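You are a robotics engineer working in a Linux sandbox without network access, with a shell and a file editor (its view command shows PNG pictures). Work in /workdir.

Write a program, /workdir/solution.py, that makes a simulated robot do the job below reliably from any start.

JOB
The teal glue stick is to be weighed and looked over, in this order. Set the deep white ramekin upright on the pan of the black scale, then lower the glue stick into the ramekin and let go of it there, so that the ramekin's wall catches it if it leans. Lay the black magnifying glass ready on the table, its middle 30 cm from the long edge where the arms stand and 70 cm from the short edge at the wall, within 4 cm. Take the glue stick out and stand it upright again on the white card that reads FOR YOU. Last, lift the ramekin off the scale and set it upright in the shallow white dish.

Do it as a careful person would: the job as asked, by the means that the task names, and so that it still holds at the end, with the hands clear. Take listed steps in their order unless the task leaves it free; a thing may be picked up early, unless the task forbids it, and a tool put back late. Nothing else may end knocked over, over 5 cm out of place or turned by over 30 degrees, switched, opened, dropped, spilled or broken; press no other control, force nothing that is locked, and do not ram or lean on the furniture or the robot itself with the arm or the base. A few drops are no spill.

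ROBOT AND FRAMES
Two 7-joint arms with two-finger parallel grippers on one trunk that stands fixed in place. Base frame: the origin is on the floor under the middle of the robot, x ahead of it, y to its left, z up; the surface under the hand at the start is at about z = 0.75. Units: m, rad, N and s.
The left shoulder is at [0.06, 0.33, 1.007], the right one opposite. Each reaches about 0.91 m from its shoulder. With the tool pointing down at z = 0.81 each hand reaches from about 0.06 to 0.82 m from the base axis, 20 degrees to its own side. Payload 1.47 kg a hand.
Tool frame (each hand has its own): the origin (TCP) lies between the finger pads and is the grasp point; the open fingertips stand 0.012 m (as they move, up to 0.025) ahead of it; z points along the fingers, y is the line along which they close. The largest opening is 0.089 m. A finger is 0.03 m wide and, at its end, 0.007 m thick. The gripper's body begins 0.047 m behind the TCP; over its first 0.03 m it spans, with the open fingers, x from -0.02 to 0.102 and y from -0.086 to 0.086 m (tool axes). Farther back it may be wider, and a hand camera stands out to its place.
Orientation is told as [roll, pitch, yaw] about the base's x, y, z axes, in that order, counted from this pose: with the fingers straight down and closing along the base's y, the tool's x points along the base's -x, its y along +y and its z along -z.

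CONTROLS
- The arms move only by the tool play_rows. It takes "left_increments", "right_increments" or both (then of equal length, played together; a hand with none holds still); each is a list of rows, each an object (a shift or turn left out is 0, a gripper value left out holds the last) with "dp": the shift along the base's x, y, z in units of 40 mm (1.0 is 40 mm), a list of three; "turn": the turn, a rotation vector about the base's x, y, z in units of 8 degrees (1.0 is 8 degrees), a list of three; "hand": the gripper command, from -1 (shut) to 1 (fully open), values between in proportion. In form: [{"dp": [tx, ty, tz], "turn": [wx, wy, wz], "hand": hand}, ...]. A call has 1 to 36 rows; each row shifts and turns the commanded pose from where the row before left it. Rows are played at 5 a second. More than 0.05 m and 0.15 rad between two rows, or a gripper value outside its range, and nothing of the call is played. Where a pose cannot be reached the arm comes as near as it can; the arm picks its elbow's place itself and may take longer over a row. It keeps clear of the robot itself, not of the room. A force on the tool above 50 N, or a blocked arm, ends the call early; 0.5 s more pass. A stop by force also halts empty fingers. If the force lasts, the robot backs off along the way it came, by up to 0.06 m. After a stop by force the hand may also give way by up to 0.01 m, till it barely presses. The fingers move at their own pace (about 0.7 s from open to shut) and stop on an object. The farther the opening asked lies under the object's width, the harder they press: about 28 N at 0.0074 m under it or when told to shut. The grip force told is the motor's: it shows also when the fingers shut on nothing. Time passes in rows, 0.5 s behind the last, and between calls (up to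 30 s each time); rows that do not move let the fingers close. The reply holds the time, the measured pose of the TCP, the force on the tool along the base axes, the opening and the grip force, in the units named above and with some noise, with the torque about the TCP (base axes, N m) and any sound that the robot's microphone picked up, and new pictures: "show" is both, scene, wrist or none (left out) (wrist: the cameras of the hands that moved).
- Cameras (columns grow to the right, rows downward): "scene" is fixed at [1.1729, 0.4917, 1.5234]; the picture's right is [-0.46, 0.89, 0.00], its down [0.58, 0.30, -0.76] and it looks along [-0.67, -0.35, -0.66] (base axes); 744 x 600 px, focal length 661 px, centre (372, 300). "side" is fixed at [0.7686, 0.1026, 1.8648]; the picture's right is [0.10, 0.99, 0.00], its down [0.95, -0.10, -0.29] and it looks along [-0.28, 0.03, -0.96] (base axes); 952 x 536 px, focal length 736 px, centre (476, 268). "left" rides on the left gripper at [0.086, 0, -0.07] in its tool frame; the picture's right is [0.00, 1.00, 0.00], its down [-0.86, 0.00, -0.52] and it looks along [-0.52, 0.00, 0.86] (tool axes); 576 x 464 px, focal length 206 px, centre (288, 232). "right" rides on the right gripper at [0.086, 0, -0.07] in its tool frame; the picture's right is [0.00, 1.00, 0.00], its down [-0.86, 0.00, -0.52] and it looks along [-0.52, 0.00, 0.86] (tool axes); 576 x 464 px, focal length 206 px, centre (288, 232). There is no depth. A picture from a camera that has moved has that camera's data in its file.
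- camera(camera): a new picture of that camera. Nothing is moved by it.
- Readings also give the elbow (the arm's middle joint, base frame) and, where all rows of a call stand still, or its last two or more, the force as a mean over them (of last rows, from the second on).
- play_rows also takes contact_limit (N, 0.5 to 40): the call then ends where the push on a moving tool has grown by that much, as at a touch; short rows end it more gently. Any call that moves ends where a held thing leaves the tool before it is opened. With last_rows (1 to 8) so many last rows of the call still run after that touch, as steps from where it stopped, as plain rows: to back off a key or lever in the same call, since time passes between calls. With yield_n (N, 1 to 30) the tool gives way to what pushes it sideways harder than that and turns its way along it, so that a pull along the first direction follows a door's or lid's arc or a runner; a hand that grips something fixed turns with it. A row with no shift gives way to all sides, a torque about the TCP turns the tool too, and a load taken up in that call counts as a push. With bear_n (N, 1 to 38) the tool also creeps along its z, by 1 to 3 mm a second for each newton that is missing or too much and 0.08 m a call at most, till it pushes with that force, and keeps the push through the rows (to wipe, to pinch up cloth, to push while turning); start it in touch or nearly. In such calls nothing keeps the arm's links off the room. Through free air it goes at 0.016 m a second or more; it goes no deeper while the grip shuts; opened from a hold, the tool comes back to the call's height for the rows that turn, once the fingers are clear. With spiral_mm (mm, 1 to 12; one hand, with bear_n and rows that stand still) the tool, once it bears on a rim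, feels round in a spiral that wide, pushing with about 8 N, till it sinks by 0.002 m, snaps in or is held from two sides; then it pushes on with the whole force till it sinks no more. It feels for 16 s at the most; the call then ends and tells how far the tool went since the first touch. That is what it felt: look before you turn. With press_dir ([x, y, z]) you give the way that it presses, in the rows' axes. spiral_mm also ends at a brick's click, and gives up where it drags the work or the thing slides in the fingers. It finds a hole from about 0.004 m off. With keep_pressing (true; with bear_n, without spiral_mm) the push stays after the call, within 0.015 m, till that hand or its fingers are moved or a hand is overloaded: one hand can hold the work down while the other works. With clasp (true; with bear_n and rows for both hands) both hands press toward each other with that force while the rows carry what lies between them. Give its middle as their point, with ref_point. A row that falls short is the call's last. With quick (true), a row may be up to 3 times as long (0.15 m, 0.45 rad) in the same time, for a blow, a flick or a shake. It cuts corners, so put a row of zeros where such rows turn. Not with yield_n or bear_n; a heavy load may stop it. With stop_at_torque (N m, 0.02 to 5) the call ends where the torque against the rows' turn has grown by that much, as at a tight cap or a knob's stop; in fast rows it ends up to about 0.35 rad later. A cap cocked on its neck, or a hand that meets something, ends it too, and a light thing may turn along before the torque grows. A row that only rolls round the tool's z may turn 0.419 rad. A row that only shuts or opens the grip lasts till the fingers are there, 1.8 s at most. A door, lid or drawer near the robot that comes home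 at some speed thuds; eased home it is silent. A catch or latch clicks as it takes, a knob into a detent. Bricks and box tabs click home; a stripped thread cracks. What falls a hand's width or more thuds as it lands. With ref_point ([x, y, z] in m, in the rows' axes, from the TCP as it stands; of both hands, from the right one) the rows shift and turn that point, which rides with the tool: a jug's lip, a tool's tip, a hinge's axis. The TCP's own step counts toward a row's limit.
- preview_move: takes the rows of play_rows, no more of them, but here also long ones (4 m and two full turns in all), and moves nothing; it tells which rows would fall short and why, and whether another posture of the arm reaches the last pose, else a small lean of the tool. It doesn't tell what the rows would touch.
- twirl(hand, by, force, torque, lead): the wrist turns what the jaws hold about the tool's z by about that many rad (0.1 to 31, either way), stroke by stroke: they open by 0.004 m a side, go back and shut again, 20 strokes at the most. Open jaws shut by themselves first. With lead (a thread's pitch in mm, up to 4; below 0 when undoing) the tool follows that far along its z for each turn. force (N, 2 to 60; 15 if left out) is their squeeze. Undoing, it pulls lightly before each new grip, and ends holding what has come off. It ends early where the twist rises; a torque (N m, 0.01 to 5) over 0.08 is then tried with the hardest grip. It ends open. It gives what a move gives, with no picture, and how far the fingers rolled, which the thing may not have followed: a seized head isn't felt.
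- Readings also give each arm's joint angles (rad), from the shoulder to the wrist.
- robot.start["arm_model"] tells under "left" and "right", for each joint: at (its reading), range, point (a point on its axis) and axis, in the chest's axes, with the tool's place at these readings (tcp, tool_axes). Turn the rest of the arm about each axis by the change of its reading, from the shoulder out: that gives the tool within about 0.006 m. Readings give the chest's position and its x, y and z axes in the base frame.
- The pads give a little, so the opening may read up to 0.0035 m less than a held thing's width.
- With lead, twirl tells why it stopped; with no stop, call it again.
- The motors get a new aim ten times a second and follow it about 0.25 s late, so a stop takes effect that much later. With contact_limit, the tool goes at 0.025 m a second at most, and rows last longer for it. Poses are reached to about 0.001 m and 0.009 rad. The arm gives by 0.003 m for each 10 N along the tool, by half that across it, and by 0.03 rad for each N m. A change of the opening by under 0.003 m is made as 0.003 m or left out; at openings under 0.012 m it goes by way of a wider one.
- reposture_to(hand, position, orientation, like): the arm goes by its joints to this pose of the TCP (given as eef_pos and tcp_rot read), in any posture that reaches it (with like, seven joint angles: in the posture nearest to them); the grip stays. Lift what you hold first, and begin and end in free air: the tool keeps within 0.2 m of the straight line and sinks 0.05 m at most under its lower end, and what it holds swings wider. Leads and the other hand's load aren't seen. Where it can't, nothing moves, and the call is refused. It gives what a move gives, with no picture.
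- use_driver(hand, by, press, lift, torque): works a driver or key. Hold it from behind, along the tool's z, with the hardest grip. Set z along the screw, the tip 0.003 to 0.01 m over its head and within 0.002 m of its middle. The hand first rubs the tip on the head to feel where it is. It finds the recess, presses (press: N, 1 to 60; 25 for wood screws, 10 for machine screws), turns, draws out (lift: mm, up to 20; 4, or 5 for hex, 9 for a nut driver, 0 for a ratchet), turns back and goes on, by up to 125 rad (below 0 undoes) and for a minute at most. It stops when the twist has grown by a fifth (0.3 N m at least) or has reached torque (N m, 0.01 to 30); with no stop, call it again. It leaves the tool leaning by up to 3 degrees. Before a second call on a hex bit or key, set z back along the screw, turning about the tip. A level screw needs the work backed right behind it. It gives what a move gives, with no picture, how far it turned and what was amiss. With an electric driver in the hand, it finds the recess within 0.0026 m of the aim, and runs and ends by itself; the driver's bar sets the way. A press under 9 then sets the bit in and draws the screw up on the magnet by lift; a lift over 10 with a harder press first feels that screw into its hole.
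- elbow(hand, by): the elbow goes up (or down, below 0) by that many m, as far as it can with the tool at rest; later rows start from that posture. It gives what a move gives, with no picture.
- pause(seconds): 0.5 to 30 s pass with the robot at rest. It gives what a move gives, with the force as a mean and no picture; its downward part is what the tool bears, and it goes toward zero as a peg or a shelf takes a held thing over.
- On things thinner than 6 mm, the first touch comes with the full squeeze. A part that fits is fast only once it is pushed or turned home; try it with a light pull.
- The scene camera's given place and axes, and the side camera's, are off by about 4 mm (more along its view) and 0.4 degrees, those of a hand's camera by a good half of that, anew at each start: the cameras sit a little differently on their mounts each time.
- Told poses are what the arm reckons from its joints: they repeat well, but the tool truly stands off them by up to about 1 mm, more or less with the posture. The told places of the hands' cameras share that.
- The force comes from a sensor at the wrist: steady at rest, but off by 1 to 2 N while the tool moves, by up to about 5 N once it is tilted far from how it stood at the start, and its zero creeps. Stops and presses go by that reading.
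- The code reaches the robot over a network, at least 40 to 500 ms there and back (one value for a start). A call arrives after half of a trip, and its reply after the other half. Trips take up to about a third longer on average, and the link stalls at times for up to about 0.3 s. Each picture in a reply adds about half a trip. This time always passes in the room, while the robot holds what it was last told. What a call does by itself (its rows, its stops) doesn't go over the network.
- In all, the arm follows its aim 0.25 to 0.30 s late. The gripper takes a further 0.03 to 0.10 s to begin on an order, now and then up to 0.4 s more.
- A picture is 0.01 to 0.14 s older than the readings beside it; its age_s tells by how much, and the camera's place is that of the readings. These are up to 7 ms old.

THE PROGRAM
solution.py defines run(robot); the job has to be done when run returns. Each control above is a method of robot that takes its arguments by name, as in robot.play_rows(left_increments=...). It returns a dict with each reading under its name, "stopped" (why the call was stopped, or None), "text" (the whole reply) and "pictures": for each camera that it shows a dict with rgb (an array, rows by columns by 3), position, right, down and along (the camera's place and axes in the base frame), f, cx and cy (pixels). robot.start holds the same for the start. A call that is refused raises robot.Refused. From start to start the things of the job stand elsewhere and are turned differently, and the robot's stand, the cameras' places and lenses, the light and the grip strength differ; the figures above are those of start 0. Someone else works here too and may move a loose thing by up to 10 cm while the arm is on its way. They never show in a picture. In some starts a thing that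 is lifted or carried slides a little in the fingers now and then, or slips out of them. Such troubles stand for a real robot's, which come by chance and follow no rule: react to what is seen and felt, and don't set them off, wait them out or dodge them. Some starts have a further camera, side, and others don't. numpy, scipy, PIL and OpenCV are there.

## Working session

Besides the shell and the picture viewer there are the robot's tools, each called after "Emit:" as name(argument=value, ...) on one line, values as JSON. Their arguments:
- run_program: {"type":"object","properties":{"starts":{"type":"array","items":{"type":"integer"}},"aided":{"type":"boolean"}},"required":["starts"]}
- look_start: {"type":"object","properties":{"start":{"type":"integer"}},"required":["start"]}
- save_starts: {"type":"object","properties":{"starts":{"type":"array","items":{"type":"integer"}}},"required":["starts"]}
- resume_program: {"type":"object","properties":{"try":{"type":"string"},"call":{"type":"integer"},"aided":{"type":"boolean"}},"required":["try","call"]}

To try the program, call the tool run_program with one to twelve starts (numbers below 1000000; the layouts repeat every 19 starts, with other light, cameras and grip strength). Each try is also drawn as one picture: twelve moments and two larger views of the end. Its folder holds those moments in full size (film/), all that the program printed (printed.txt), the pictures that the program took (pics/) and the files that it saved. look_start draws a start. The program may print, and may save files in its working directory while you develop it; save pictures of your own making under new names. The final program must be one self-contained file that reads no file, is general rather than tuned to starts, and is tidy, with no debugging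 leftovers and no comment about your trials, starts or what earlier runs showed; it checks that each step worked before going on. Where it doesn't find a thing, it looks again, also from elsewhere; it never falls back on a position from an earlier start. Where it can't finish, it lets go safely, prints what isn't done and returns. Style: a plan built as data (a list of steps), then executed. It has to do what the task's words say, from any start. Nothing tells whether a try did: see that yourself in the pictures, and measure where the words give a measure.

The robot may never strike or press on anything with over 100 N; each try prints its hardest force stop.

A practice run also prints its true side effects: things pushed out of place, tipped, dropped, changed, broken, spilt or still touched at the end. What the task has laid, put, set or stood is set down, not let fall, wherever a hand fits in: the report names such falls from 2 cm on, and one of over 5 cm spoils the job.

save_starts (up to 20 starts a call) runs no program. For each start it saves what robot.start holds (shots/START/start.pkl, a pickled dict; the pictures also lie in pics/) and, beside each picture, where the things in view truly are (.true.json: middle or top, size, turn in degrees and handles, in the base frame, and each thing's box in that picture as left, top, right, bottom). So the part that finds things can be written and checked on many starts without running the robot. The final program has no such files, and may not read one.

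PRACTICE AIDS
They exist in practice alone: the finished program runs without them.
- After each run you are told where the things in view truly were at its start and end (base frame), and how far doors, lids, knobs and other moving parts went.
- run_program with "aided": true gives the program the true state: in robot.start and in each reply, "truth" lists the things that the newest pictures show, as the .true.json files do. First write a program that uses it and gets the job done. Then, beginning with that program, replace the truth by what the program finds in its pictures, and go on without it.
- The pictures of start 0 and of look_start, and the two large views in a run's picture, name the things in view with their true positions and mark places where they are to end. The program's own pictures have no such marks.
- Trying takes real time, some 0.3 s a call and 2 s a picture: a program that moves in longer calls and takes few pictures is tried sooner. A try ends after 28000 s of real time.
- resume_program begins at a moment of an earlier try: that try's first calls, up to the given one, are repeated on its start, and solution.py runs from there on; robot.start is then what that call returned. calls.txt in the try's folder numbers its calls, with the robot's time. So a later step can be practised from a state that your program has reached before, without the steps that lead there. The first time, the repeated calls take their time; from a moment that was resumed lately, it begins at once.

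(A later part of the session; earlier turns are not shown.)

```bash
cd /workdir && cmp solution.py dev/prog.py && cmp dev/prog.py dev/prog_v4.py && wc -l solution.py && sed -n 1,400p solution.py
```

```text
1068 solution.py
"""Weigh the glue stick in the ramekin, lay the magnifying glass ready, and put stick and ramekin away.

PLAN lists the steps. Each one moves a thing to a spot on another; the things are found by fitting
their outlines to the pictures. Poses are 4 x 4 matrices in the base frame. A thing's origin is the
middle of its underside. A hand's origin is its TCP, with x towards its camera and z towards its wrist.
"""
import copy
from contextlib import suppress
from dataclasses import dataclass, replace

import cv2
import numpy as np
from numpy.linalg import inv, norm
from scipy.spatial.transform import Rotation


# ---------------------------------------------------------------- the plan

@dataclass(frozen=True)
class Step:
    text: str
    thing: str
    target: str
    spot: tuple  # where the thing's origin belongs, in the target's frame
    within: float  # how far from there it may end
    lean: float = 0.15  # and how far it may lean
    lying: bool = False  # on its side, with its top towards the robot
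    needs: "Step" = None  # an earlier step that still has to hold


ON_SCALE = Step("set the ramekin on the pan of the scale", "ramekin", "scale", (0.018, 0, 0.018), 0.02)
PLAN = [
    ON_SCALE,
    Step("lower the glue stick into the ramekin", "glue stick", "ramekin", (0, 0, 0.008), 0.035,
         lean=1.3, needs=ON_SCALE),
    Step("lay the magnifying glass ready", "magnifying glass", "table corner", (0.30, -0.70, 0), 0.02),
    Step("stand the glue stick on the card", "glue stick", "card", (0, 0, 0.002), 0.02),
    Step("set the ramekin in the dish", "ramekin", "dish", (0, 0, 0.016), 0.006),
]

TABLE_Z = 0.75
ATTEMPTS = 16  # for one step
HOVER = 0.08  # height over a grasp from which the hand closes in
NEAR = 0.05  # and from which it feels its way
CLEARANCE = 0.035  # under whatever travels
UNFIT = 50.0  # cost from which a move is ruled out

HANDS = ("left", "right")
SHOULDERS = {"left": np.array([0.06, 0.33, 1.007]), "right": np.array([0.06, -0.33, 1.007])}


class Mishap(Exception):
    """Something went otherwise than meant; the step is taken up again from what is seen."""


class Impasse(Exception):
    """The job cannot be carried on."""


# ---------------------------------------------------------------- geometry

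X, Y, UP = np.eye(3)


def wrap(angle):
    return (angle + np.pi) % (2 * np.pi) - np.pi


def ramp(value, low, high):
    return np.clip((value - low) / (high - low), 0, 1)


def heading(angle):
    return np.multiply.outer(np.cos(angle), X) + np.multiply.outer(np.sin(angle), Y)


def angles(count):
    return np.arange(count) * 2 * np.pi / count


def pose(position=(0, 0, 0), turn=(0, 0, 0)):
    """Poses from positions and rotation vectors."""
    position, turn = np.broadcast_arrays(position, turn)
    poses = np.tile(np.eye(4), position.shape[:-1] + (1, 1))
    frames = Rotation.from_rotvec(np.array(turn, float).reshape(-1, 3)).as_matrix()
    poses[..., :3, :3] = frames.reshape(turn.shape + (3,))
    poses[..., :3, 3] = position
    return poses


def turned(axis, angle):
    return pose(turn=np.multiply.outer(angle, axis))


def raised(poses, height):
    return pose(np.multiply.outer(height, UP)) @ poses


def combine(*factors):
    """All products of one pose from each factor."""
    poses = np.eye(4)[None]
    for factor in factors:
        poses = (poses[:, None] @ factor).reshape(-1, 4, 4)
    return poses


def place(poses):
    return poses[..., :3, 3]


def lean(poses):
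    return np.arccos(np.clip(poses[..., 2, 2], -1, 1))


def yaw(poses):
    return np.arctan2(poses[..., 1, 0] - poses[..., 0, 1], poses[..., 0, 0] + poses[..., 1, 1])


def apply(poses, points):
    return points @ np.swapaxes(poses[..., :3, :3], -1, -2) + place(poses)[..., None, :]


def turn_between(first, second):
    return Rotation.from_matrix(second[..., :3, :3] @ inv(first)[..., :3, :3]).as_rotvec()


def gap(first, second):
    """How far apart poses are, counting the turn by a lever of a few centimetres."""
    return norm(place(first) - place(second), axis=-1) + 0.04 * norm(turn_between(first, second), axis=-1)


def lattice(xs, ys, zs):
    return np.stack(np.meshgrid(xs, ys, zs), -1).reshape(-1, 3).astype(float)


def block(*spans):
    """Points throughout a box."""
    return lattice(*[np.linspace(low, high, 2 + int((high - low) / 0.025)) for low, high in spans])


def drum(radius, low, high, count=16):
    """Points on both rims of an upright cylinder."""
    return np.vstack([radius * heading(angles(count)) + z * UP for z in (low, high)])


# ---------------------------------------------------------------- the robot's own shape

RESTS = {"left": pose((0.36, 0.45, 1.05), 2.2 * UP), "right": pose((0.36, -0.42, 1.05), -2.15 * UP)}
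LOOKOUTS = [("left", pose((0.50, 0.55, 1.02))), ("left", pose((0.52, 0.20, 1.02), -2.2 * UP)),
            ("right", pose((0.52, -0.20, 1.02), 2.2 * UP)), ("right", pose((0.52, -0.50, 1.02))),
            ("left", pose((0.60, 0.10, 1.00))), ("right", pose((0.60, -0.10, 1.00)))]
CAMERA_MOUNT = block((0.025, 0.105), (-0.025, 0.025), (0.047, 0.13))
WRIST = drum(0.062, 0.092, 0.3) - 0.01 * X
JOINT = 0.1 * np.vstack([drum(1, 0, 0, 8), drum(0.7, -0.7, 0.7, 6), UP, -UP])


def finger_length(opening):
    """How far the fingertips stand ahead of the TCP; the fingers swing on parallel links."""
    return np.sqrt(0.055 ** 2 - (opening / 2 - 0.009) ** 2) - 0.030


def gripper_parts(opening):
    half, tip = opening / 2, -finger_length(opening)
    pad = block((-0.0155, 0.0155), (half, half + 0.008), (tip, tip + 0.04))
    link = np.vstack([block((-0.017, 0.017), (half + 0.002, half + 0.022), (tip + 0.033, tip + 0.06)),
                      block((-0.02, 0.02), (0.02, half + 0.042), (tip + 0.06, 0.092))])
    return [block((-0.04, 0.028), (-0.06, 0.06), (0.047, 0.092)), pad, link, pad * (1, -1, 1), link * (1, -1, 1)]


def hand_points(*openings):
    """Points all over a hand, set lower by the room that they need: little at the fingertips, more behind."""
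    points = np.vstack([CAMERA_MOUNT, WRIST, *[part for opening in openings for part in gripper_parts(opening)]])
    points = np.unique(points, axis=0)
    return points - np.outer(0.003 + 0.008 * ramp(points[:, 2], 0, 0.04), UP)


def azimuth(hand, position):
    away = position - SHOULDERS[hand]
    return np.arctan2(away[..., 1], away[..., 0])


def posture(hand, tools):
    """Hand poses as six numbers that can be blended: the place, the wrist's roll and the lean."""
    roll = wrap(yaw(tools) - azimuth(hand, place(tools)))
    swing = turn_between(np.eye(4), turned(UP, -yaw(tools)) @ tools)
    return np.concatenate([place(tools), roll[..., None], swing[..., :2]], -1)


def tool_at(hand, postures):
    places, roll, swing = postures[..., :3], postures[..., 3], postures[..., 4:]
    return pose(places) @ turned(UP, roll + azimuth(hand, places)) @ pose(turn=swing @ (X, Y))


def strain(hand, tools):
    """Cost of hand poses for the arm: stretching, rolling the wrist towards its stop, and leaning."""
    axis = tools[..., :3, 2]
    wrist = place(tools) + 0.247 * axis - SHOULDERS[hand]
    stretch = np.hypot((wrist * axis).sum(-1), norm(np.cross(wrist, axis), axis=-1) - 0.076)
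    roll, tilt = abs(posture(hand, tools)[..., 3]), lean(tools)
    return (3 * stretch + 2 * ramp(stretch, 0.6, 0.64) + 2 * ramp(roll, 1.8, 2.6) + 2 * tilt + 4 * tilt ** 2
            + UNFIT * ((stretch > 0.64) | (roll > 2.7) | (tilt > 1.0)))


# ---------------------------------------------------------------- pictures

WOOD, WHITE, PALE, BLACK, GREY, TEAL = range(6)  # PALE is white that may stand before white


def disc(radius):
    return cv2.getStructuringElement(cv2.MORPH_ELLIPSE, (2 * round(radius) + 1,) * 2)


def sample(image, pixels, how=cv2.INTER_LINEAR):
    return cv2.remap(image, pixels.astype(np.float32), None, how)


class View:
    """A picture sorted into kinds of colour, with its camera and the pixels that nothing known hides."""

    def __init__(self, camera, picture, shift=0.0):
        self.doubt = 0.007 if camera in HANDS else 0.013  # of a bearing, in radians
        self.eye = np.asarray(picture["position"], float) + shift
        self.focal = picture["f"]
        lens = np.array([[self.focal, 0, picture["cx"] - 0.5], [0, self.focal, picture["cy"] - 0.5], [0, 0, 1]])
        self.matrix = lens @ np.array([picture["right"], picture["down"], picture["along"]], float)
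        red, green, blue = cv2.split(cv2.GaussianBlur(picture["rgb"].astype(np.float32), (0, 0), 0.7))
        warm = (red - blue) / (red + blue + 12)
        table = warm >= min(0.45, np.percentile(warm, 95))
        level = np.median(red[table]) + 1
        light = (red + green + blue) / 3 / level
        teal = ramp((green - red) / (green + red + 12), 0.06, 0.16)
        pink = ramp((np.minimum(red, blue) - green) / (green + 12), 0.08, 0.2)
        grey = ramp(warm, 0.38, 0.2) * (1 - teal) * (1 - pink)
        wood = ramp(warm, 0.33, 0.45) * ramp((green - blue) / (green + blue + 12), 0.12, 0.22)
        white = grey * ramp(light, 0.3, 0.5)
        dark = ramp(red / level, 0.6, 0.4) * ramp(warm, 0.6, 0.45) * (1 - teal)
        black = np.maximum(grey * ramp(light, 0.95, 0.6), dark)
        self.kinds = np.stack([wood, white, white, black, grey, teal])
        self.colour = cv2.merge([light, (red - blue) / level, 1.5 * (green - red) / level])
        self.bare = (wood > 0.5) & (warm > 0.75 * np.median(warm[table]))
        self.clear = np.ones(red.shape, np.uint8)

    def project(self, points):
        ray = (points - self.eye) @ self.matrix.T
        return ray[..., :2] / np.maximum(ray[..., 2:], 1e-3)

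    def cover(self, parts):
        """The pixels that these convex parts take up."""
        mask = np.zeros_like(self.clear)
        for part in parts:
            ahead = part[(part - self.eye) @ self.matrix[2] > 0.004]
            if len(ahead) > 2:
                cv2.fillConvexPoly(mask, cv2.convexHull(np.round(self.project(ahead)).astype(np.int32)), 1)
        return cv2.dilate(mask, disc(1))

    def behind(self, parts):
        view = copy.copy(self)
        view.clear = self.clear & (1 - self.cover(parts))
        return view


# ---------------------------------------------------------------- the things

def edges(kind, near, outward, far=None, far_outward=None, facing=None, inset=0.004):
    """Outline points, one to a row. Where `facing` looks away from the camera, `far` is the outline."""
    columns = [near, outward, near if far is None else far, outward if far_outward is None else far_outward,
               outward if facing is None else facing]
    rows = np.hstack([*np.broadcast_arrays(*columns), np.tile([inset, kind], (len(near), 1))])
    return rows.astype(np.float32)


def cone_edges(kind, foot, rim, count, centre=0.0, side=1, inset=0.004):
    """Outline of a round wall from (radius, height) at its foot to that at its rim; side -1 is its inside."""
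    out, slope = heading(angles(count)), (rim[0] - foot[0]) / (rim[1] - foot[1])
    near, far = (radius * out + (centre, 0, z) for radius, z in (foot, rim))
    return edges(kind, near, side * out, far, facing=side * (out - slope * UP), inset=inset)


def slab_edges(kind, length, width, low, high, corner):
    rows = []
    for angle, (reach, span) in zip(angles(4), 2 * [(length, width), (width, length)]):
        along = np.linspace(-1, 1, 10) * (span / 2 - corner)
        line = heading(angle) * reach / 2 + np.outer(along, heading(angle + np.pi / 2))
        rows.append(edges(kind, line + low * UP, heading(angle), line + high * UP))
    return np.vstack(rows)


def ramekin_edges():
    out = heading(angles(24))
    return np.vstack([cone_edges(WHITE, (0.0427, 0.001), (0.045, 0.0457), 48, inset=0.003),
                      edges(WHITE, 0.0406 * out + 0.0457 * UP, -out, inset=0.002)])


def glue_stick_edges():
    """The outline as seen from the side of +x."""
    arc, top = heading(np.linspace(-0.9, 0.9, 7)), 0.0965 * UP
    rows = [edges(PALE, 0.0119 * arc, arc - UP, -0.0119 * arc, -arc - UP, UP, inset=0.003),
            edges(TEAL, top - 0.0111 * arc, UP - arc, top + 0.0111 * arc, UP + arc, UP),
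            edges(TEAL, 0.0597 * UP + 0.0119 * arc, -UP, inset=0.006)]
    for side in (1, -1):
        rows += [edges(PALE, lattice(0, side * 0.0125, np.linspace(0.005, 0.053, 8)), side * Y, inset=0.003),
                 edges(TEAL, lattice(0, side * 0.0119, np.linspace(0.064, 0.09, 7)), side * Y)]
    return np.vstack(rows)


def magnifier_edges():
    """The lens lies towards +x."""
    xs = np.linspace(-0.082, 0.004, 10)
    half = np.interp(xs, (-0.095, -0.08, -0.06, -0.015), (0.006, 0.0132, 0.0132, 0.0085))
    return np.vstack([cone_edges(BLACK, (0.0418, 0.006), (0.0418, 0.0115), 20, 0.053, inset=0.0025),
                      cone_edges(BLACK, (0.0361, 0.009), (0.0361, 0.0115), 12, 0.053, side=-1, inset=0.0025),
                      edges(BLACK, lattice(-0.0945, (-0.003, 0, 0.003), 0.009), -X),
                      *[edges(BLACK, np.outer(xs, X) + np.outer(half, side) + 0.009 * UP, side) for side in (Y, -Y)]])


def corner_edges():
    """The long edge runs from the corner along -y, the short one at the wall along +x."""
    long, short = lattice(0, np.linspace(-0.03, -0.45, 24), 0), lattice(np.linspace(0.03, 0.25, 24), 0, 0)
    return np.vstack([edges(WOOD, long, -X, inset=0.01), edges(WOOD, short, Y, inset=0.01)])


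def finger_edges(opening):
    half, tip = opening / 2, 0.001 - finger_length(opening)
    finger = np.vstack([edges(BLACK, lattice(-0.0134, half, tip + np.linspace(0.003, 0.035, 8)), -Y),
                        edges(BLACK, lattice(np.linspace(-0.012, 0.01, 6), half, tip), -Y),
                        edges(BLACK, lattice(0.0156, half + 0.0068, tip + np.linspace(0.003, 0.015, 6)), Y),
                        edges(BLACK, lattice(0.0156, half + np.linspace(0.002, 0.005, 5), tip), X - UP)])
    return np.vstack([finger, finger * np.float32(5 * [1, -1, 1] + [1, 1])])


def ring(radius, wall, *heights):
    return list(apply(turned(UP, angles(16)), lattice((radius - wall, radius), (-0.2 * radius, 0.2 * radius), heights)))


@dataclass(frozen=True)
class Shape:
    outline: np.ndarray
    marks: tuple = ()  # kinds of colour at these points; the first has to be in sight
    parts: tuple = ()  # convex pieces
    rests: tuple = (np.eye(4)[None],)  # groups of ways to lie on a level surface, the usual ones first
    round: bool = False
    rim: tuple = ()  # convex pieces
    grips: np.ndarray = None  # hand poses in the thing's frame
    opening: float = 0.0  # of the fingers, to reach round it
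    width: float = 0.0  # of the fingers, shut on it
    steadiness: float = 0.04  # evidence that it takes to believe that it has tilted


HALF_TURN = np.linspace(-np.pi / 2, np.pi / 2, 30, endpoint=False)
ALL_ROUND, EITHER_WAY = turned(UP, angles(24)), turned(UP, angles(2))
PITCHES = turned(Y, np.array([0, 0.25, -0.25, 0.5, -0.5, 0.8, -0.8]))
CROSSWISE = combine(pose(lattice(0, 0, (0.012, 0.03, 0.05, 0.07, 0.085))),
                    turned(Y, np.array([1.2, -1.2, 1.57, -1.57])))
TOPPLED = np.array([pose(0.0125 * np.sin(angle) * UP, angle * Y) for angle in (0.6, 1.0, 1.35, np.pi / 2, 1.8)])
TARE_KEY = drum(0.012, 0, 0.024) + (-0.086, -0.055, 0)

# In the order in which they can lie on each other.
SHAPES = {
    "table corner": Shape(corner_edges()),
    "scale": Shape(slab_edges(GREY, 0.22, 0.17, 0.015, 0.017, 0.02),
                   [(GREY, (x, y, 0.018)) for x in (-0.09, 0.09) for y in (-0.065, 0.065)],
                   [block((-0.11, 0.11), (-0.085, 0.085), (0, 0.018)), TARE_KEY], [turned(UP, HALF_TURN)]),
    "card": Shape(slab_edges(WHITE, 0.127, 0.076, 0.001, 0.002, 0.004),
                  [(WHITE, (0.045, 0, 0)), (WHITE, (-0.045, 0, 0))],
                  [block((-0.064, 0.064), (-0.038, 0.038), (0, 0.002))], [turned(UP, HALF_TURN)]),
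    "dish": Shape(cone_edges(WHITE, (0.0545, 0.022), (0.055, 0.0235), 40),
                  [(WHITE, (0.035, 0, 0.015)), (WHITE, (-0.035, 0, 0.015))],
                  [drum(0.047, 0, 0.016), *ring(0.055, 0.008, 0, 0.024)], round=True, rim=ring(0.055, 0.002, 0.023)),
    "ramekin": Shape(ramekin_edges(), [(WHITE, (0, 0, 0.04)), (WHITE, (0, 0, 0.02))],
                     [drum(0.04, 0, 0.008), *ring(0.045, 0.005, 0, 0.046)], round=True, rim=ring(0.045, 0.005, 0.046),
                     opening=0.034, width=0.008,
                     grips=combine(ALL_ROUND, pose((0, 0.039, 0.043), -0.06 * X), EITHER_WAY, PITCHES[:5])),
    "magnifying glass": Shape(magnifier_edges(), [(BLACK, (x, 0, 0.009)) for x in (0, -0.03, -0.07)],
                              [block((-0.095, 0.012), (-0.013, 0.013), (0, 0.018)), drum(0.042, 0, 0.012) + 0.053 * X],
                              [turned(UP, angles(60))], opening=0.046, width=0.02,
                              grips=combine(pose((-0.013, 0, 0.009)), EITHER_WAY, PITCHES[:5], pose(0.017 * UP))),
    "glue stick": Shape(glue_stick_edges(), [(TEAL, (0, 0, 0.078)), (WHITE, (0, 0, 0.012))],
                        [drum(0.0125, 0, 0.097, 8)], [np.eye(4)[None], combine(ALL_ROUND, TOPPLED)],
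                        round=True, opening=0.046, width=0.025, steadiness=0.1,
                        grips=combine(ALL_ROUND, np.vstack([pose(0.078 * UP) @ PITCHES, CROSSWISE]))),
}
NAMES = list(SHAPES)


# ---------------------------------------------------------------- fitting outlines

CHANCE = 0.3  # an outline point's match that speaks neither for nor against a pose
SLIDING = np.array([0.008, 0.008, 0, 0, 0, 0.06])  # spreads of shift and turn
ANY_WAY = np.array([0.006, 0.006, 0.008, 0.15, 0.15, 0.06])
SAGGING = np.array([0.003, 0.002, 0.006, 0, 0, 0])  # these two in the axes of the hand that holds the thing
PIVOTING = np.array([0.002, 0.0012, 0.0025, 0.03, 0.09, 0.02])


def match(shape, view, poses, reach):
    """For each pose, how well each outline point lies on an edge of its colour, and whether it is in sight."""
    frames, away = poses[:, :3, :3], place(poses) - view.eye
    eye = np.einsum("ni,nij->nj", -away, frames)
    if shape.round:
        spin = turned(UP, np.arctan2(eye[:, 1], eye[:, 0]))[:, :3, :3]
        frames, eye = frames @ spin, np.einsum("ni,nij->nj", eye, spin)
```

```bash
cd /workdir && cmp solution.py dev/prog_v4.py && sed -n 400,740p solution.py
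```

```text
        frames, eye = frames @ spin, np.einsum("ni,nij->nj", eye, spin)
    near, near_out, far, far_out, facing, inset, kind = np.split(shape.outline, [3, 6, 9, 12, 15, 16], 1)
    front = (eye @ facing.T > (near * facing).sum(1))[..., None]
    lens = np.swapaxes(view.matrix @ frames, 1, 2).astype(np.float32)
    ray = np.where(front, near, far) @ lens + (away @ view.matrix.T).astype(np.float32)[:, None]
    push = np.where(front, near_out, far_out) @ lens
    depth = np.maximum(ray[..., 2:], 1e-3)
    pixel = ray[..., :2] / depth
    out = (push[..., :2] - pixel * push[..., 2:]) / depth
    least = 1.3 / (norm(out, axis=-1, keepdims=True) + 1e-6)
    outer = pixel + out * np.maximum(reach, least)
    inner = pixel - out * np.maximum(np.minimum(reach, inset), least)
    contrast = ((sample(view.colour, outer) - sample(view.colour, inner)) ** 2).sum(-1)
    good = np.maximum(contrast / (contrast + 0.06), 0.45 * (kind[:, 0] == PALE))
    for each in np.unique(kind):
        these = kind[:, 0] == each
        good[:, these] *= sample(view.kinds[int(each)], (pixel - out * inset)[:, these])
    return good, sample(view.clear, outer, cv2.INTER_NEAREST) * sample(view.clear, inner, cv2.INTER_NEAREST)


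def score(shape, view, poses, reach):
    good, seen = match(shape, view, poses, reach)
    return ((good - CHANCE) * seen).mean(1)


@dataclass(frozen=True)
class Fit:
    pose: np.ndarray
    quality: float  # of the outline that is in sight; each of its colours has to match
    seen: float  # share of the outline that is in sight; each of its colours has to show
    doubt: float  # of the place, in metres

    @property
    def evidence(self):
        return self.seen * (self.quality - 0.42)

    @property
    def fair(self):
        return self.quality > 0.5 and self.seen > 0.25


def refine(shape, view, guess, spread, frame=None):
    """The best fit near a guess, shifted and turned in the frame's axes (cross-entropy search)."""
    frame = pose(place(guess)) if frame is None else frame
    inner, free = inv(frame) @ guess, np.diag(spread)[spread > 0]
    if shape.round:
        free[:, 3:] -= np.outer(free[:, 3:] @ inner[:3, 2], inner[:3, 2])

    def varied(tries):
        return frame @ pose(*np.split(tries @ free, 2, -1)) @ inner

    random, mean, root = np.random.default_rng(0), np.zeros(len(free)), np.eye(len(free))
    for reach in np.geomspace(0.005, 0.0007, 5 + 2 * len(free)):
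        tries = np.vstack([mean, mean + random.standard_normal((40 * len(free), len(free))) @ root.T])
        value = score(shape, view, varied(tries), float(reach)) - 0.002 * (tries ** 2).sum(1)
        best = tries[np.argsort(-value)[:len(tries) // 8]]
        root = np.linalg.cholesky(0.7 * (best - mean).T @ (best - mean) / len(best) + 0.1 * root @ root.T)
        mean = best.mean(0)
    found = varied(mean)
    (good,), (seen,) = match(shape, view, found[None], 0.002)
    colours = [shape.outline[:, -1] == kind for kind in set(shape.outline[:, -1])]
    share = min([seen.mean()] + [2 * seen[these].mean() for these in colours])
    worst = min(np.median(good[these & (seen > 0)]) for these in colours) if share else 0
    quality = min((good * seen).sum() / max(seen.sum(), 1), worst + 0.25)
    return Fit(found, quality, share, view.doubt * norm(place(found) - view.eye))


def fit_free(shape, view, guess):
    """The best fit of a thing at rest. It may tilt and rise, where a near picture clearly calls for that."""
    fit = refine(shape, view, guess, SLIDING)
    if shape.grips is None or fit.doubt > 0.0026 or fit.quality < 0.3:
        return fit
    loose = refine(shape, view, fit.pose, ANY_WAY)
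    better = loose.quality > fit.quality + 0.04 + shape.steadiness and loose.evidence > fit.evidence + 0.06
    return loose if better and gap(loose.pose, fit.pose) > 0.011 else fit


def fit_held(shape, view, guess, tool):
    """The best fit of a thing in the fingers, where it may have sagged, or pivoted between the pads."""
    pads = tool @ pose(-0.015 * UP)
    sagged = refine(shape, view, guess, SAGGING, pads)
    pivoted = [refine(shape, view, pads @ pitch @ inv(pads) @ guess, PIVOTING, pads) for pitch in PITCHES[:5]]
    return max([sagged, *pivoted], key=lambda fit: fit.evidence + shape.steadiness * (fit is sagged))


def scan(shape, view, places, rests):
    """The best few distinct poses among all the places, each tried with every way to lie."""
    poses = []
    for rest in rests:
        alive = places
        for index, (kind, point) in enumerate(shape.marks):
            pixel = np.round(view.project(alive + apply(rest, np.array([point])))).astype(int)
            column, row = np.clip(pixel, 0, np.subtract(view.clear.shape[::-1], 1)).T
            seen = (pixel[:, 0] == column) & (pixel[:, 1] == row) & (view.clear[row, column] > 0)
            alive = alive[np.where(seen, view.kinds[kind, row, column] > 0.4, index > 0)]
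        poses.append(np.tile(rest, (len(alive), 1, 1)))
        poses[-1][:, :3, 3] += alive
    poses, best = np.vstack(poses), []
    for stride in (5, 1) if len(poses) else ():
        rough = replace(shape, outline=shape.outline[::stride])
        value = np.hstack([score(rough, view, poses[i:i + 8000], 0.005) for i in range(0, len(poses), 8000)])
        poses = poses[np.argsort(-value)[:1500]]
    while len(poses) and len(best) < 4:
        best.append(poses[0])
        apart = norm(place(poses) - place(poses[0]), axis=1) + 0.08 * abs(lean(poses) - lean(poses[0]))
        poses = poses[apart > 0.03]
    return best


# ---------------------------------------------------------------- what is known of the table

CELL = 0.005
GRID = np.stack(np.meshgrid(np.arange(0.2, 1.0, CELL), np.arange(-0.75, 1.05, CELL)), -1)
LEVELS = TABLE_Z + np.arange(0.0, 0.13, 0.01)


def cells(points):
    index = np.round((points[..., :2] - GRID[0, 0]) / CELL)
    return np.clip(index, 0, np.subtract(GRID.shape[1::-1], 1)).astype(np.int32)


def at_height(heights):
    return np.dstack([GRID, np.broadcast_to(heights, GRID.shape[:2])])


def intrusion(heights, margin, poses, points):
    """How deep the points, at each pose, dip into a map of heights that is widened by the margin."""
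    points = apply(poses, points)
    column, row = np.moveaxis(cells(points), -1, 0)
    return (cv2.dilate(heights, disc(margin / CELL))[row, column] - points[..., 2]).max(-1)


class Scene:
    """Where the named things are, and how high anything else may stand."""

    def __init__(self):
        self.known = {}
        self.clutter = np.full(GRID.shape[:2], LEVELS[-1], np.float32)

    def __getitem__(self, name):
        return self.known[name].pose

    def suppose(self, name, where):
        self.known[name] = Fit(where, 0.0, 0.0, np.inf)

    def sighted(self, name):
        return name in self.known and np.isfinite(self.known[name].doubt)

    def parts(self, names):
        return [apply(self[name], part) for name in names if name in self.known for part in SHAPES[name].parts]

    def heights(self, names):
        heights = np.full_like(self.clutter, TABLE_Z)
        for part in sorted(self.parts(names), key=lambda part: part[:, 2].max()):
            cv2.fillConvexPoly(heights, cv2.convexHull(cells(part)), max(TABLE_Z, part[:, 2].max()))
        return heights

    def heights_without(self, *names):
        return self.heights([name for name in NAMES if name not in names])

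    def from_edge(self, points):
        """How far points lie behind the table's long edge."""
        if "table corner" not in self.known:
            return np.full(points.shape[:-1], np.inf)
        return apply(inv(self["table corner"]), points)[..., 0]

    def carve(self, view, names=()):
        """Nothing else stands between the camera and the bare table, or one of the named things."""
        unsure = disc(1.5 * view.doubt * view.focal)
        free = view.bare | cv2.dilate(view.cover(self.parts(names)), unsure)
        free = cv2.erode(cv2.morphologyEx(free, cv2.MORPH_CLOSE, disc(1)) & view.clear, unsure)
        for level in LEVELS[:-1]:
            seen_through = sample(free, view.project(at_height(level + 0.002)), cv2.INTER_NEAREST) > 0
            self.clutter[seen_through] = np.minimum(self.clutter[seen_through], level)
        self.clutter[self.from_edge(at_height(TABLE_Z)) < 0.03] = TABLE_Z

    def unhidden(self, name, view):
        """The view without what may lie on the thing, and without bowls' rims, which could pass for its outline."""
        rank = NAMES.index(name)
        rims = [apply(self[other], part) for other in NAMES[:rank] if other in self.known for part in SHAPES[other].rim]
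        return view.behind(self.parts(NAMES[rank + 1:]) + rims)

    def accept(self, name, fit):
        """Note a fit, unless it only bears out a more exact one."""
        old = self.known.get(name)
        if not (old and old.doubt < 0.6 * fit.doubt and gap(old.pose, fit.pose) < 3 * fit.doubt + 0.003):
            self.known[name] = fit

    def confirm(self, name, view):
        """Whether this view plainly shows the thing about where it was."""
        fit = fit_free(SHAPES[name], self.unhidden(name, view), self[name])
        if fit.fair and fit.quality > 0.6:
            self.accept(name, fit)
        return fit.fair and fit.quality > 0.6

    def search_corner(self, views):
        """Whether a near view shows both edges of the corner from which a table top best covers all the wood."""
        places, votes = at_height(TABLE_Z), 0
        for view in views:
            pixels = view.project(places)
            votes += (sample(view.kinds[WOOD], pixels) - 0.2) * sample(view.clear, pixels, cv2.INTER_NEAREST)
        covered = votes[:, ::-1].cumsum(1)[:, ::-1].cumsum(0)
        guess = pose(places[np.unravel_index(covered.argmax(), covered.shape)])
        fits = [refine(SHAPES["table corner"], view, guess, SLIDING * 1.5) for view in views]
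        fits = [fit for fit in fits if fit.quality > 0.6 and fit.seen > 0.75 and fit.doubt < 0.008]
        if fits:
            self.known["table corner"] = max(fits, key=lambda fit: fit.evidence / fit.doubt)
        return bool(fits)

    def search(self, name, views, radius=np.inf):
        """Whether the views together show the thing, within the radius of where it was."""
        if name == "table corner":
            return self.search_corner(views)
        shape, views = SHAPES[name], [self.unhidden(name, view) for view in views]
        ground = self.heights(NAMES[:NAMES.index(name)] if shape.grips is not None else [])
        places, spine = at_height(ground).reshape(-1, 3), np.linspace(shape.marks[0][1], shape.marks[-1][1], 40)
        if name in self.known:
            places = places[norm(places[:, :2] - place(self[name])[:2], axis=1) < radius]
        guesses = [(self[name], 0.1)] if self.sighted(name) else []
        most, best, tried = 0.15, None, 0
        for rank, rests in enumerate(shape.rests):
            for view in views if most < 0.8 else ():
                for guess in scan(shape, view, places, rests):
                    fit = fit_free(shape, view, guess)
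                    new = all(gap(fit.pose, other) > 0.015 for other, _ in guesses)
                    if new and fit.fair and intrusion(ground, 0, fit.pose, spine) < 0.008:
                        guesses.append((fit.pose, -0.1 * rank))
            for guess, favour in guesses[tried:]:
                fits = [fit_free(shape, view, guess) for view in views]
                evidence = favour + sum(max(fit.evidence, -0.15) for fit in fits)
                fair = [fit for fit in fits if fit.fair]
                if fair and evidence > most:
                    most, best = evidence, max(fair, key=lambda fit: fit.evidence / fit.doubt)
            tried = len(guesses)
        if best:
            self.accept(name, best)
        return best is not None

    def spot(self, step):
        return apply(self[step.target], np.array([step.spot]))[0]

    def holds(self, step):
        off = place(self[step.thing]) - self.spot(step)
        return norm(off[:2]) < step.within and abs(off[2]) < 0.02 and lean(self[step.thing]) < step.lean


# ---------------------------------------------------------------- choosing grips and ways

@dataclass
class Load:
    hand: str
    thing: str
    grip: np.ndarray  # the hand's pose in the thing's frame


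def crowding(scene, tools, points, *ignored):
    """Cost of poses that bring the points near other things, or into them."""
    heights = scene.heights_without(*ignored)
    return (2 * UNFIT * ramp(intrusion(heights, 0.006, tools, points), 0.006, 0.016)
            + sum(ramp(intrusion(heights, margin, tools, points), 0.002, 0.012) for margin in (0.012, 0.02, 0.035))
            + sum(2 * ramp(intrusion(scene.clutter, margin, tools, points), 0.005, 0.03) for margin in (0, 0.015)))


def grasps(scene, hand, thing, now, misses):
    """The best few ways to take hold of a thing, as costs and grips. Hand poses that have missed cost more."""
    shape = SHAPES[thing]
    points, tools = hand_points(shape.opening, shape.width), scene[thing] @ shape.grips
    rise = np.maximum(0, intrusion(scene.heights_without(thing), 0.005, tools, points))
    tools = raised(tools, rise)
    cost = (strain(hand, raised(tools, HOVER)) + crowding(scene, tools, points, thing)
            + 60 * rise + UNFIT * (rise > 0.026) + 0.25 * abs(posture(hand, tools)[:, 3] - now[3])
            + sum(ramp(gap(tools, miss), 0.03, 0.01) for miss in misses))
    best = np.argsort(cost)[:np.clip((cost < UNFIT).sum(), 1, 120)]
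    return cost[best], inv(scene[thing]) @ tools[best]


def landings(scene, hand, step, grips, rolls):
    """The ways to turn a thing on its spot, as poses of the thing, and their costs for each grip."""
    shape = SHAPES[step.thing]
    body = np.vstack(shape.parts)
    if step.lying:
        on_side = pose((-body[:, 2].max() / 2, 0, shape.width / 2), np.pi / 2 * Y)
        goals = pose(scene.spot(step)) @ turned(UP, np.pi + np.linspace(-0.8, 0.8, 7)) @ on_side
    else:
        goals = pose(scene.spot(step)) @ ALL_ROUND
    points, tools = hand_points(shape.opening, shape.width), (goals @ grips[:, None]).reshape(-1, 4, 4)
    cost = strain(hand, raised(tools, HOVER)) + crowding(scene, tools, points, step.thing)
    cost += 0.25 * abs(posture(hand, tools)[:, 3] - np.repeat(rolls, len(goals)))
    return cost.reshape(len(grips), -1) + crowding(scene, goals, body, step.thing, step.target), goals


def stopovers(scene, thing):
    """Steps that put the thing on a free spot of the table, near the middle so that both arms reach it."""
    spots = lattice(np.arange(0.1, 0.25, 0.02), np.arange(-1.3, -0.3, 0.02), 0)
    places = apply(scene["table corner"], spots)
    taken = np.maximum(scene.heights_without(thing), scene.clutter - 0.01)
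    crowded = intrusion(taken, 0.075, pose(places), np.zeros((1, 3))) > 0.001
    order = np.argsort(norm(places[:, :2], axis=1) + 0.5 * abs(places[:, 1]) + crowded)[:32:8]
    ways = (False, True) if len(SHAPES[thing].rests) > 1 else (False,)
    return [Step(f"put the {thing} down", thing, "table corner", tuple(spots[i]), 0.08, np.pi, lying)
            for lying in ways for i in order]


def route(scene, hand, start, end, points, ignored, cruise):
    """Postures from above `start` to above `end` that keep the points clear, going round what is tall."""
    heights = np.maximum(scene.heights_without(*ignored), scene.clutter)
    share, span = np.linspace(0, 1, 31)[:, None], end[:3] - start[:3]
    bows = np.array([0, 0.15, -0.15, 0.3, -0.3, 0.45, -0.45]) if ignored else np.zeros(1)
    options = []
    for bow in bows:
        way = start + share * (end - start)
        way[:, :3] += bow * np.sin(np.pi * share) * np.cross(UP, span)
        run = np.r_[0, np.cumsum(norm(np.diff(way[:, :2], axis=0), axis=1))]
        need = way[:, 2] + intrusion(heights, 0.02, tool_at(hand, way), points) + CLEARANCE
        if cruise:
            need = np.maximum.reduce([need, way[:, 2], np.minimum(cruise, way[:, 2] + np.minimum(run, run[::-1]))])
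        need[[0, -1]] = np.maximum(need[[0, -1]], (start[2], end[2]))
        way[:, 2] = (need - abs(run - run[:, None])).max(1)
        cost = way[:, 2].mean() + 0.1 * run[-1] + 0.1 * ramp(scene.from_edge(way[:, :3]), 0.06, 0).mean()
        options.append((cost + (strain(hand, tool_at(hand, way)) > UNFIT).mean(), bow, way))
    return min(options, key=lambda option: option[0])[2]


# ---------------------------------------------------------------- the robot's moves and looks

class Body:
    """The arms and the cameras."""

    def __init__(self, robot):
        self.robot, self.reading = robot, robot.start
        self.cameras = list(robot.start["pictures"])
        self.shifts = {hand: self.camera_shift(hand, robot.start["pictures"][hand]) for hand in HANDS}

    def camera_shift(self, hand, picture):
        """How far a hand's camera sits off its told place, judged by where it sees the fingers."""
        tool, fingers = self.tool(hand), Shape(finger_edges(self.opening(hand)))
        fit = refine(fingers, View(hand, picture), tool, np.array([0.003, 0.003, 0.003, 0, 0, 0]))
        return -place(inv(tool) @ fit.pose)

    def tool(self, hand):
        turn = Rotation.from_euler("xyz", self.reading[hand + "_tcp_rot"]).as_rotvec()
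```

```bash
cd /workdir && sed -n 740,1070p solution.py
```

```text
        turn = Rotation.from_euler("xyz", self.reading[hand + "_tcp_rot"]).as_rotvec()
        return pose(self.reading[hand + "_eef_pos"], turn) @ turned(UP, np.pi)

    def posture(self, hand):
        """The hand's posture, with the roll counted the way round that the last joint has taken."""
        now = posture(hand, self.tool(hand))
        joint = self.reading[hand + "_joint angles"][6] * (1 if hand == "left" else -1)
        now[3] = joint + wrap(now[3] - joint)
        return now

    def opening(self, hand):
        return self.reading[hand + "_gripper_width"]

    def view(self, camera, picture=None):
        picture = picture or self.robot.camera(camera=camera)["pictures"][camera]
        parts = []
        for hand in HANDS:
            tool, elbow = self.tool(hand), np.array(self.reading[hand + "_elbow"])
            gripper = gripper_parts(self.opening(hand))
            if hand == camera:  # of shut fingers only the faces towards the camera: what is held lies before the rest
                shut = self.opening(hand) < 0.03
                parts += [apply(tool, part[part[:, 0] > 0] if shut else part) for part in gripper]
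            else:
                parts += [apply(tool, part) for part in (*gripper, CAMERA_MOUNT, WRIST)]
                parts += [np.vstack([JOINT + elbow, JOINT + end]) for end in (apply(tool, 0.27 * UP), SHOULDERS[hand])]
        shift = self.tool(camera)[:3, :3] @ self.shifts[camera] if camera in HANDS else 0.0
        return View(camera, picture, shift).behind(parts)

    def settle(self, seconds=0.5):
        self.reading = self.robot.pause(seconds=seconds)

    def rows(self, hand, way, pace, turn_pace):
        """Even rows from where the hand is, through the postures of the way."""
        way = np.vstack([self.posture(hand), way])
        tools = tool_at(hand, way)
        legs = np.diff(way, axis=0)
        turns = np.maximum(norm(turn_between(tools[:-1], tools[1:]), axis=1), norm(legs[:, 3:], axis=1))
        clock = np.r_[0, np.cumsum(np.maximum(norm(legs[:, :3], axis=1) / pace, turns / turn_pace) + 1e-9)]
        ticks = np.linspace(0, clock[-1], 1 + int(np.ceil(clock[-1])))
        tools = tool_at(hand, np.transpose([np.interp(ticks, clock, column) for column in way.T]))
        return [{"dp": (shift / 0.04).tolist(), "turn": (turn / np.radians(8)).tolist()}
                for shift, turn in zip(np.diff(place(tools), axis=0), turn_between(tools[:-1], tools[1:]))]

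    def play(self, hand, rows, **options):
        """Whether all the rows were played."""
        for first in range(0, len(rows), 36):
            self.reading = self.robot.play_rows(**{hand + "_increments": rows[first:first + 36]}, **options)
            if self.reading["stopped"]:
                return False
        return True

    def move(self, hand, way, pace):
        return self.play(hand, self.rows(hand, way, pace, min(0.11, 4 * pace)))

    def feel(self, hand, tool, force):
        """Creep towards a pose; whether something was touched on the way."""
        return not self.play(hand, self.rows(hand, posture(hand, tool), 0.004, 0.02), contact_limit=force)

    def fingers(self, hand, opening):
        self.play(hand, [{"hand": 2 * opening / 0.089 - 1}])

    def reaches(self, hand, tools):
        rows = self.rows(hand, posture(hand, np.array(tools)), 0.1, 0.5)
        return "fall short" not in self.robot.preview_move(**{hand + "_increments": rows[:36]})["text"]


# ---------------------------------------------------------------- doing the steps

class Worker:
    def __init__(self, robot):
        self.body, self.scene, self.load = Body(robot), Scene(), None
        self.misses = []  # hand poses aimed at since the last good grasp
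        self.troubles = (Mishap, Impasse, robot.Refused)

    def glance(self, *cameras):
        """New views from these cameras."""
        self.body.settle()
        self.mind_load()
        views = [self.body.view(camera) for camera in cameras]
        for view in views:
            self.scene.carve(view.behind(self.scene.parts([self.load.thing] if self.load else [])))
        return views

    def survey(self):
        """Find everything and map what else is on the table."""
        body, scene = self.body, self.scene
        views = [body.view(camera, picture) for camera, picture in body.robot.start["pictures"].items()]
        for hand, post in [("right", RESTS["right"]), LOOKOUTS[0]]:
            self.check_way(body.move(hand, posture(hand, post), 0.035))
        views += self.glance(*body.cameras)
        for name in NAMES:
            if not scene.search(name, views):
                self.hunt(name)
        for view in views:
            scene.carve(view, NAMES)

    def find(self, name, view=None):
        """Bring a thing's pose up to date: from the given view, else from all cameras, else from elsewhere."""
        if name == "table corner" or view and self.scene.confirm(name, view):
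            return
        views = self.glance(*self.body.cameras)
        if not (self.scene.search(name, views, 0.15) or self.scene.search(name, views)):
            self.hunt(name)

    def hunt(self, name):
        """Take the free hands to one lookout after another, until the thing shows."""
        views = []
        for hand, post in LOOKOUTS:
            if not self.load or self.load.hand != hand:
                self.make_room(hand)
                self.travel(hand, post)
                views += self.glance(hand)
                self.rest(hand)
                if self.scene.search(name, views + self.glance(*self.body.cameras)):
                    return
        raise Impasse(f"the {name} is nowhere to be seen")

    def mind_load(self):
        """Keep track of what is held, and notice when it is gone."""
        if self.load:
            hand, thing = self.load.hand, self.load.thing
            self.scene.suppose(thing, self.body.tool(hand) @ inv(self.load.grip))
            if self.body.opening(hand) < 0.5 * SHAPES[thing].width:
                self.load = None
                self.body.settle(1.5)
                self.withdraw(hand)
                raise Mishap(f"The {thing} slipped out of the fingers.")

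    def check_way(self, completed):
        if not completed:
            why = self.body.reading["stopped"]
            self.body.settle(1.0)
            self.mind_load()
            raise Mishap(f"A move was stopped: {why}")
        self.mind_load()

    def travel(self, hand, tool):
        """Move an empty hand to a pose, or a loaded one to above it."""
        body, start, end = self.body, self.body.posture(hand), posture(hand, tool)
        points = hand_points(body.opening(hand))
        if self.load and self.load.hand == hand:
            points = np.vstack([points, apply(inv(self.load.grip), np.vstack(SHAPES[self.load.thing].parts))])
            way, pace = route(self.scene, hand, start, end, points, [self.load.thing], None), 0.018
        else:
            way, pace = np.vstack([route(self.scene, hand, start, end, points, [], TABLE_Z + 0.18), end]), 0.035
        if way[0, 2] > start[2] + 0.002:
            self.check_way(body.move(hand, way[0], 0.6 * pace))
        self.check_way(body.move(hand, way[1:], pace))

    def withdraw(self, hand):
        self.body.move(hand, posture(hand, raised(self.body.tool(hand), HOVER)), 0.015)

    def rest(self, hand):
        if gap(self.body.tool(hand), RESTS[hand]) > 0.02:
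            self.travel(hand, RESTS[hand])

    def make_room(self, hand):
        """Send the other hand to its rest, unless it holds something."""
        if not self.load:
            self.rest(HANDS[1 - HANDS.index(hand)])

    def choose_grasp(self, step):
        """The cheapest hand and grip that can both take the thing and set it down, or None."""
        options = []
        for hand in HANDS:
            cost, grips = grasps(self.scene, hand, step.thing, self.body.posture(hand), self.misses)
            rolls = posture(hand, self.scene[step.thing] @ grips)[:, 3]
            more, goals = landings(self.scene, hand, step, grips, rolls)
            options += [(cost[i] + row.min(), hand, grips[i], goals[row.argmin()]) for i, row in enumerate(more)]
        for cost, hand, grip, goal in sorted(options, key=lambda option: option[0])[:10]:
            if cost < UNFIT:
                self.make_room(hand)
                start, end = self.scene[step.thing] @ grip, goal @ grip
                above = raised(start, HOVER)
                if self.body.reaches(hand, [above, start, above, raised(end, HOVER), end]):
                    return hand, grip
        return None

    def choose_landing(self, step):
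        """The cheapest pose for the load on the step's spot, or None."""
        hand, grip = self.load.hand, self.load.grip
        (cost,), goals = landings(self.scene, hand, step, grip[None], self.body.posture(hand)[3])
        for i in np.argsort(cost)[:6]:
            if cost[i] < UNFIT and self.body.reaches(hand, [raised(goals[i] @ grip, CLEARANCE), goals[i] @ grip]):
                return goals[i]
        return None

    def first_workable(self, choose, step):
        """The step itself, or else a stopover, with what `choose` has chosen for it."""
        for errand in [step, *stopovers(self.scene, step.thing)]:
            choice = choose(errand)
            if choice is not None:
                return errand, choice
        raise Impasse(f"there is no safe way to move the {step.thing}")

    def check_aim(self, hand, thing, grip, height, allowed):
        """Look at the thing from where the hand is, which should be that high over its grip."""
        self.find(thing, *self.glance(hand))
        if gap(self.body.tool(hand), raised(self.scene[thing] @ grip, height)) > allowed:
            raise Mishap(f"The {thing} is not where it was last seen.")

    def close_on(self, hand, thing, grip):
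        if self.body.feel(hand, self.scene[thing] @ grip, 4):
            raise Mishap(f"The hand met something on its way down to the {thing}.")
        self.check_aim(hand, thing, grip, 0.0, 0.008)
        self.body.fingers(hand, 0.0)
        if abs(self.body.opening(hand) - SHAPES[thing].width) > 0.0045:
            self.body.fingers(hand, SHAPES[thing].opening)
            raise Mishap(f"The fingers did not close on the {thing} as they should.")

    def pick_up(self, step):
        body, scene, thing = self.body, self.scene, step.thing
        if not scene.sighted(thing):
            self.find(thing)
        _, (hand, grip) = self.first_workable(self.choose_grasp, step)
        self.misses.append(scene[thing] @ grip)
        self.travel(hand, raised(scene[thing] @ grip, HOVER))
        body.fingers(hand, SHAPES[thing].opening)
        self.check_aim(hand, thing, grip, HOVER, 0.015)
        self.check_way(body.move(hand, posture(hand, raised(scene[thing] @ grip, NEAR)), 0.012))
        self.check_aim(hand, thing, grip, NEAR, 0.008)
        try:
            self.close_on(hand, thing, grip)
        except Mishap:
            self.withdraw(hand)
            raise
        self.load, self.misses = Load(hand, thing, inv(scene[thing]) @ body.tool(hand)), []

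    def inspect(self, step):
        """See how the load sits in the fingers, and where its target is."""
        view, = self.glance(self.load.hand)
        tool = self.body.tool(self.load.hand)
        fit = fit_held(SHAPES[step.thing], self.scene.unhidden(step.thing, view), self.scene[step.thing], tool)
        if fit.quality > 0.35:
            self.load.grip = inv(fit.pose) @ tool
            self.mind_load()
        self.find(step.target, view)

    def lower(self, aim):
        """Feel down past a hand pose, until a firmer push takes the load no further."""
        hand = self.load.hand
        for force in (2, 4, 4, 4):
            before = self.body.tool(hand)
            touched = self.body.feel(hand, raised(aim, -0.04), force)
            self.mind_load()
            if touched and force > 2 and gap(before, self.body.tool(hand)) < 0.005:
                return
        raise Mishap(f"The {self.load.thing} found nothing to stand on.")

    def set_down(self, step):
        body, scene, load = self.body, self.scene, self.load
        step, goal = self.first_workable(self.choose_landing, step)
        aim = goal @ load.grip
        self.travel(load.hand, aim)
        self.inspect(step)
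        goal = self.choose_landing(step)
        if goal is None or gap(aim, goal @ load.grip) > 0.025:
            raise Mishap(f"The {step.thing} has slid in the fingers, or its spot has shifted.")
        aim = goal @ load.grip
        above = raised(aim, place(body.tool(load.hand) - aim)[2])
        self.check_way(body.move(load.hand, posture(load.hand, above), 0.008))
        self.lower(aim)
        if place(body.tool(load.hand) - aim)[2] > 0.01:
            raise Mishap(f"The {step.thing} touched something before it was down.")
        self.let_go()
        scene.suppose(step.thing, goal)
        view, = self.glance(load.hand)
        self.find(step.thing, view)
        self.find(step.target, view)

    def let_go(self):
        hand, shape, self.load = self.load.hand, SHAPES[self.load.thing], None
        self.body.fingers(hand, shape.opening)
        self.withdraw(hand)

    def put_aside(self):
        if self.load:
            self.set_down(stopovers(self.scene, self.load.thing)[0])

    def perform(self, step, once_done=False):
        """Carry out a step until it is seen to hold. One that was done before is first only looked over."""
        for _ in range(ATTEMPTS):
            try:
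                if once_done and not self.load:
                    self.find(step.thing)
                    self.find(step.target)
                    if self.scene.holds(step):
                        return
                if step.needs and not self.scene.holds(step.needs):
                    self.put_aside()
                    self.perform(step.needs, once_done=True)
                if not self.load:
                    self.pick_up(step)
                self.set_down(step)
                if self.scene.holds(step):
                    return
            except Mishap as mishap:
                print(mishap)
        raise Impasse("too many attempts")

    def stand_back(self):
        """Put down what is held, on a free spot if it can be, and take both hands away."""
        with suppress(*self.troubles):
            self.put_aside()
        if self.load:
            tool = self.body.tool(self.load.hand)
            self.body.feel(self.load.hand, raised(tool, TABLE_Z - place(tool)[2]), 2)
            self.let_go()
        for hand in HANDS:
            with suppress(*self.troubles):
                self.rest(hand)


def run(robot):
    worker, to_do = Worker(robot), list(PLAN)
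    try:
        worker.survey()
        while to_do:
            worker.perform(to_do[0])
            print("Done:", to_do.pop(0).text)
        worker.stand_back()
        to_do = [step for i, step in enumerate(PLAN) if all(later.thing != step.thing for later in PLAN[i + 1:])]
        while to_do:
            worker.perform(to_do[0], once_done=True)
            to_do.pop(0)
        print("The job is done.")
    except worker.troubles as reason:
        print(f"Stopping ({reason}). Not done:", "; ".join(step.text for step in to_do))
    worker.stand_back()
```

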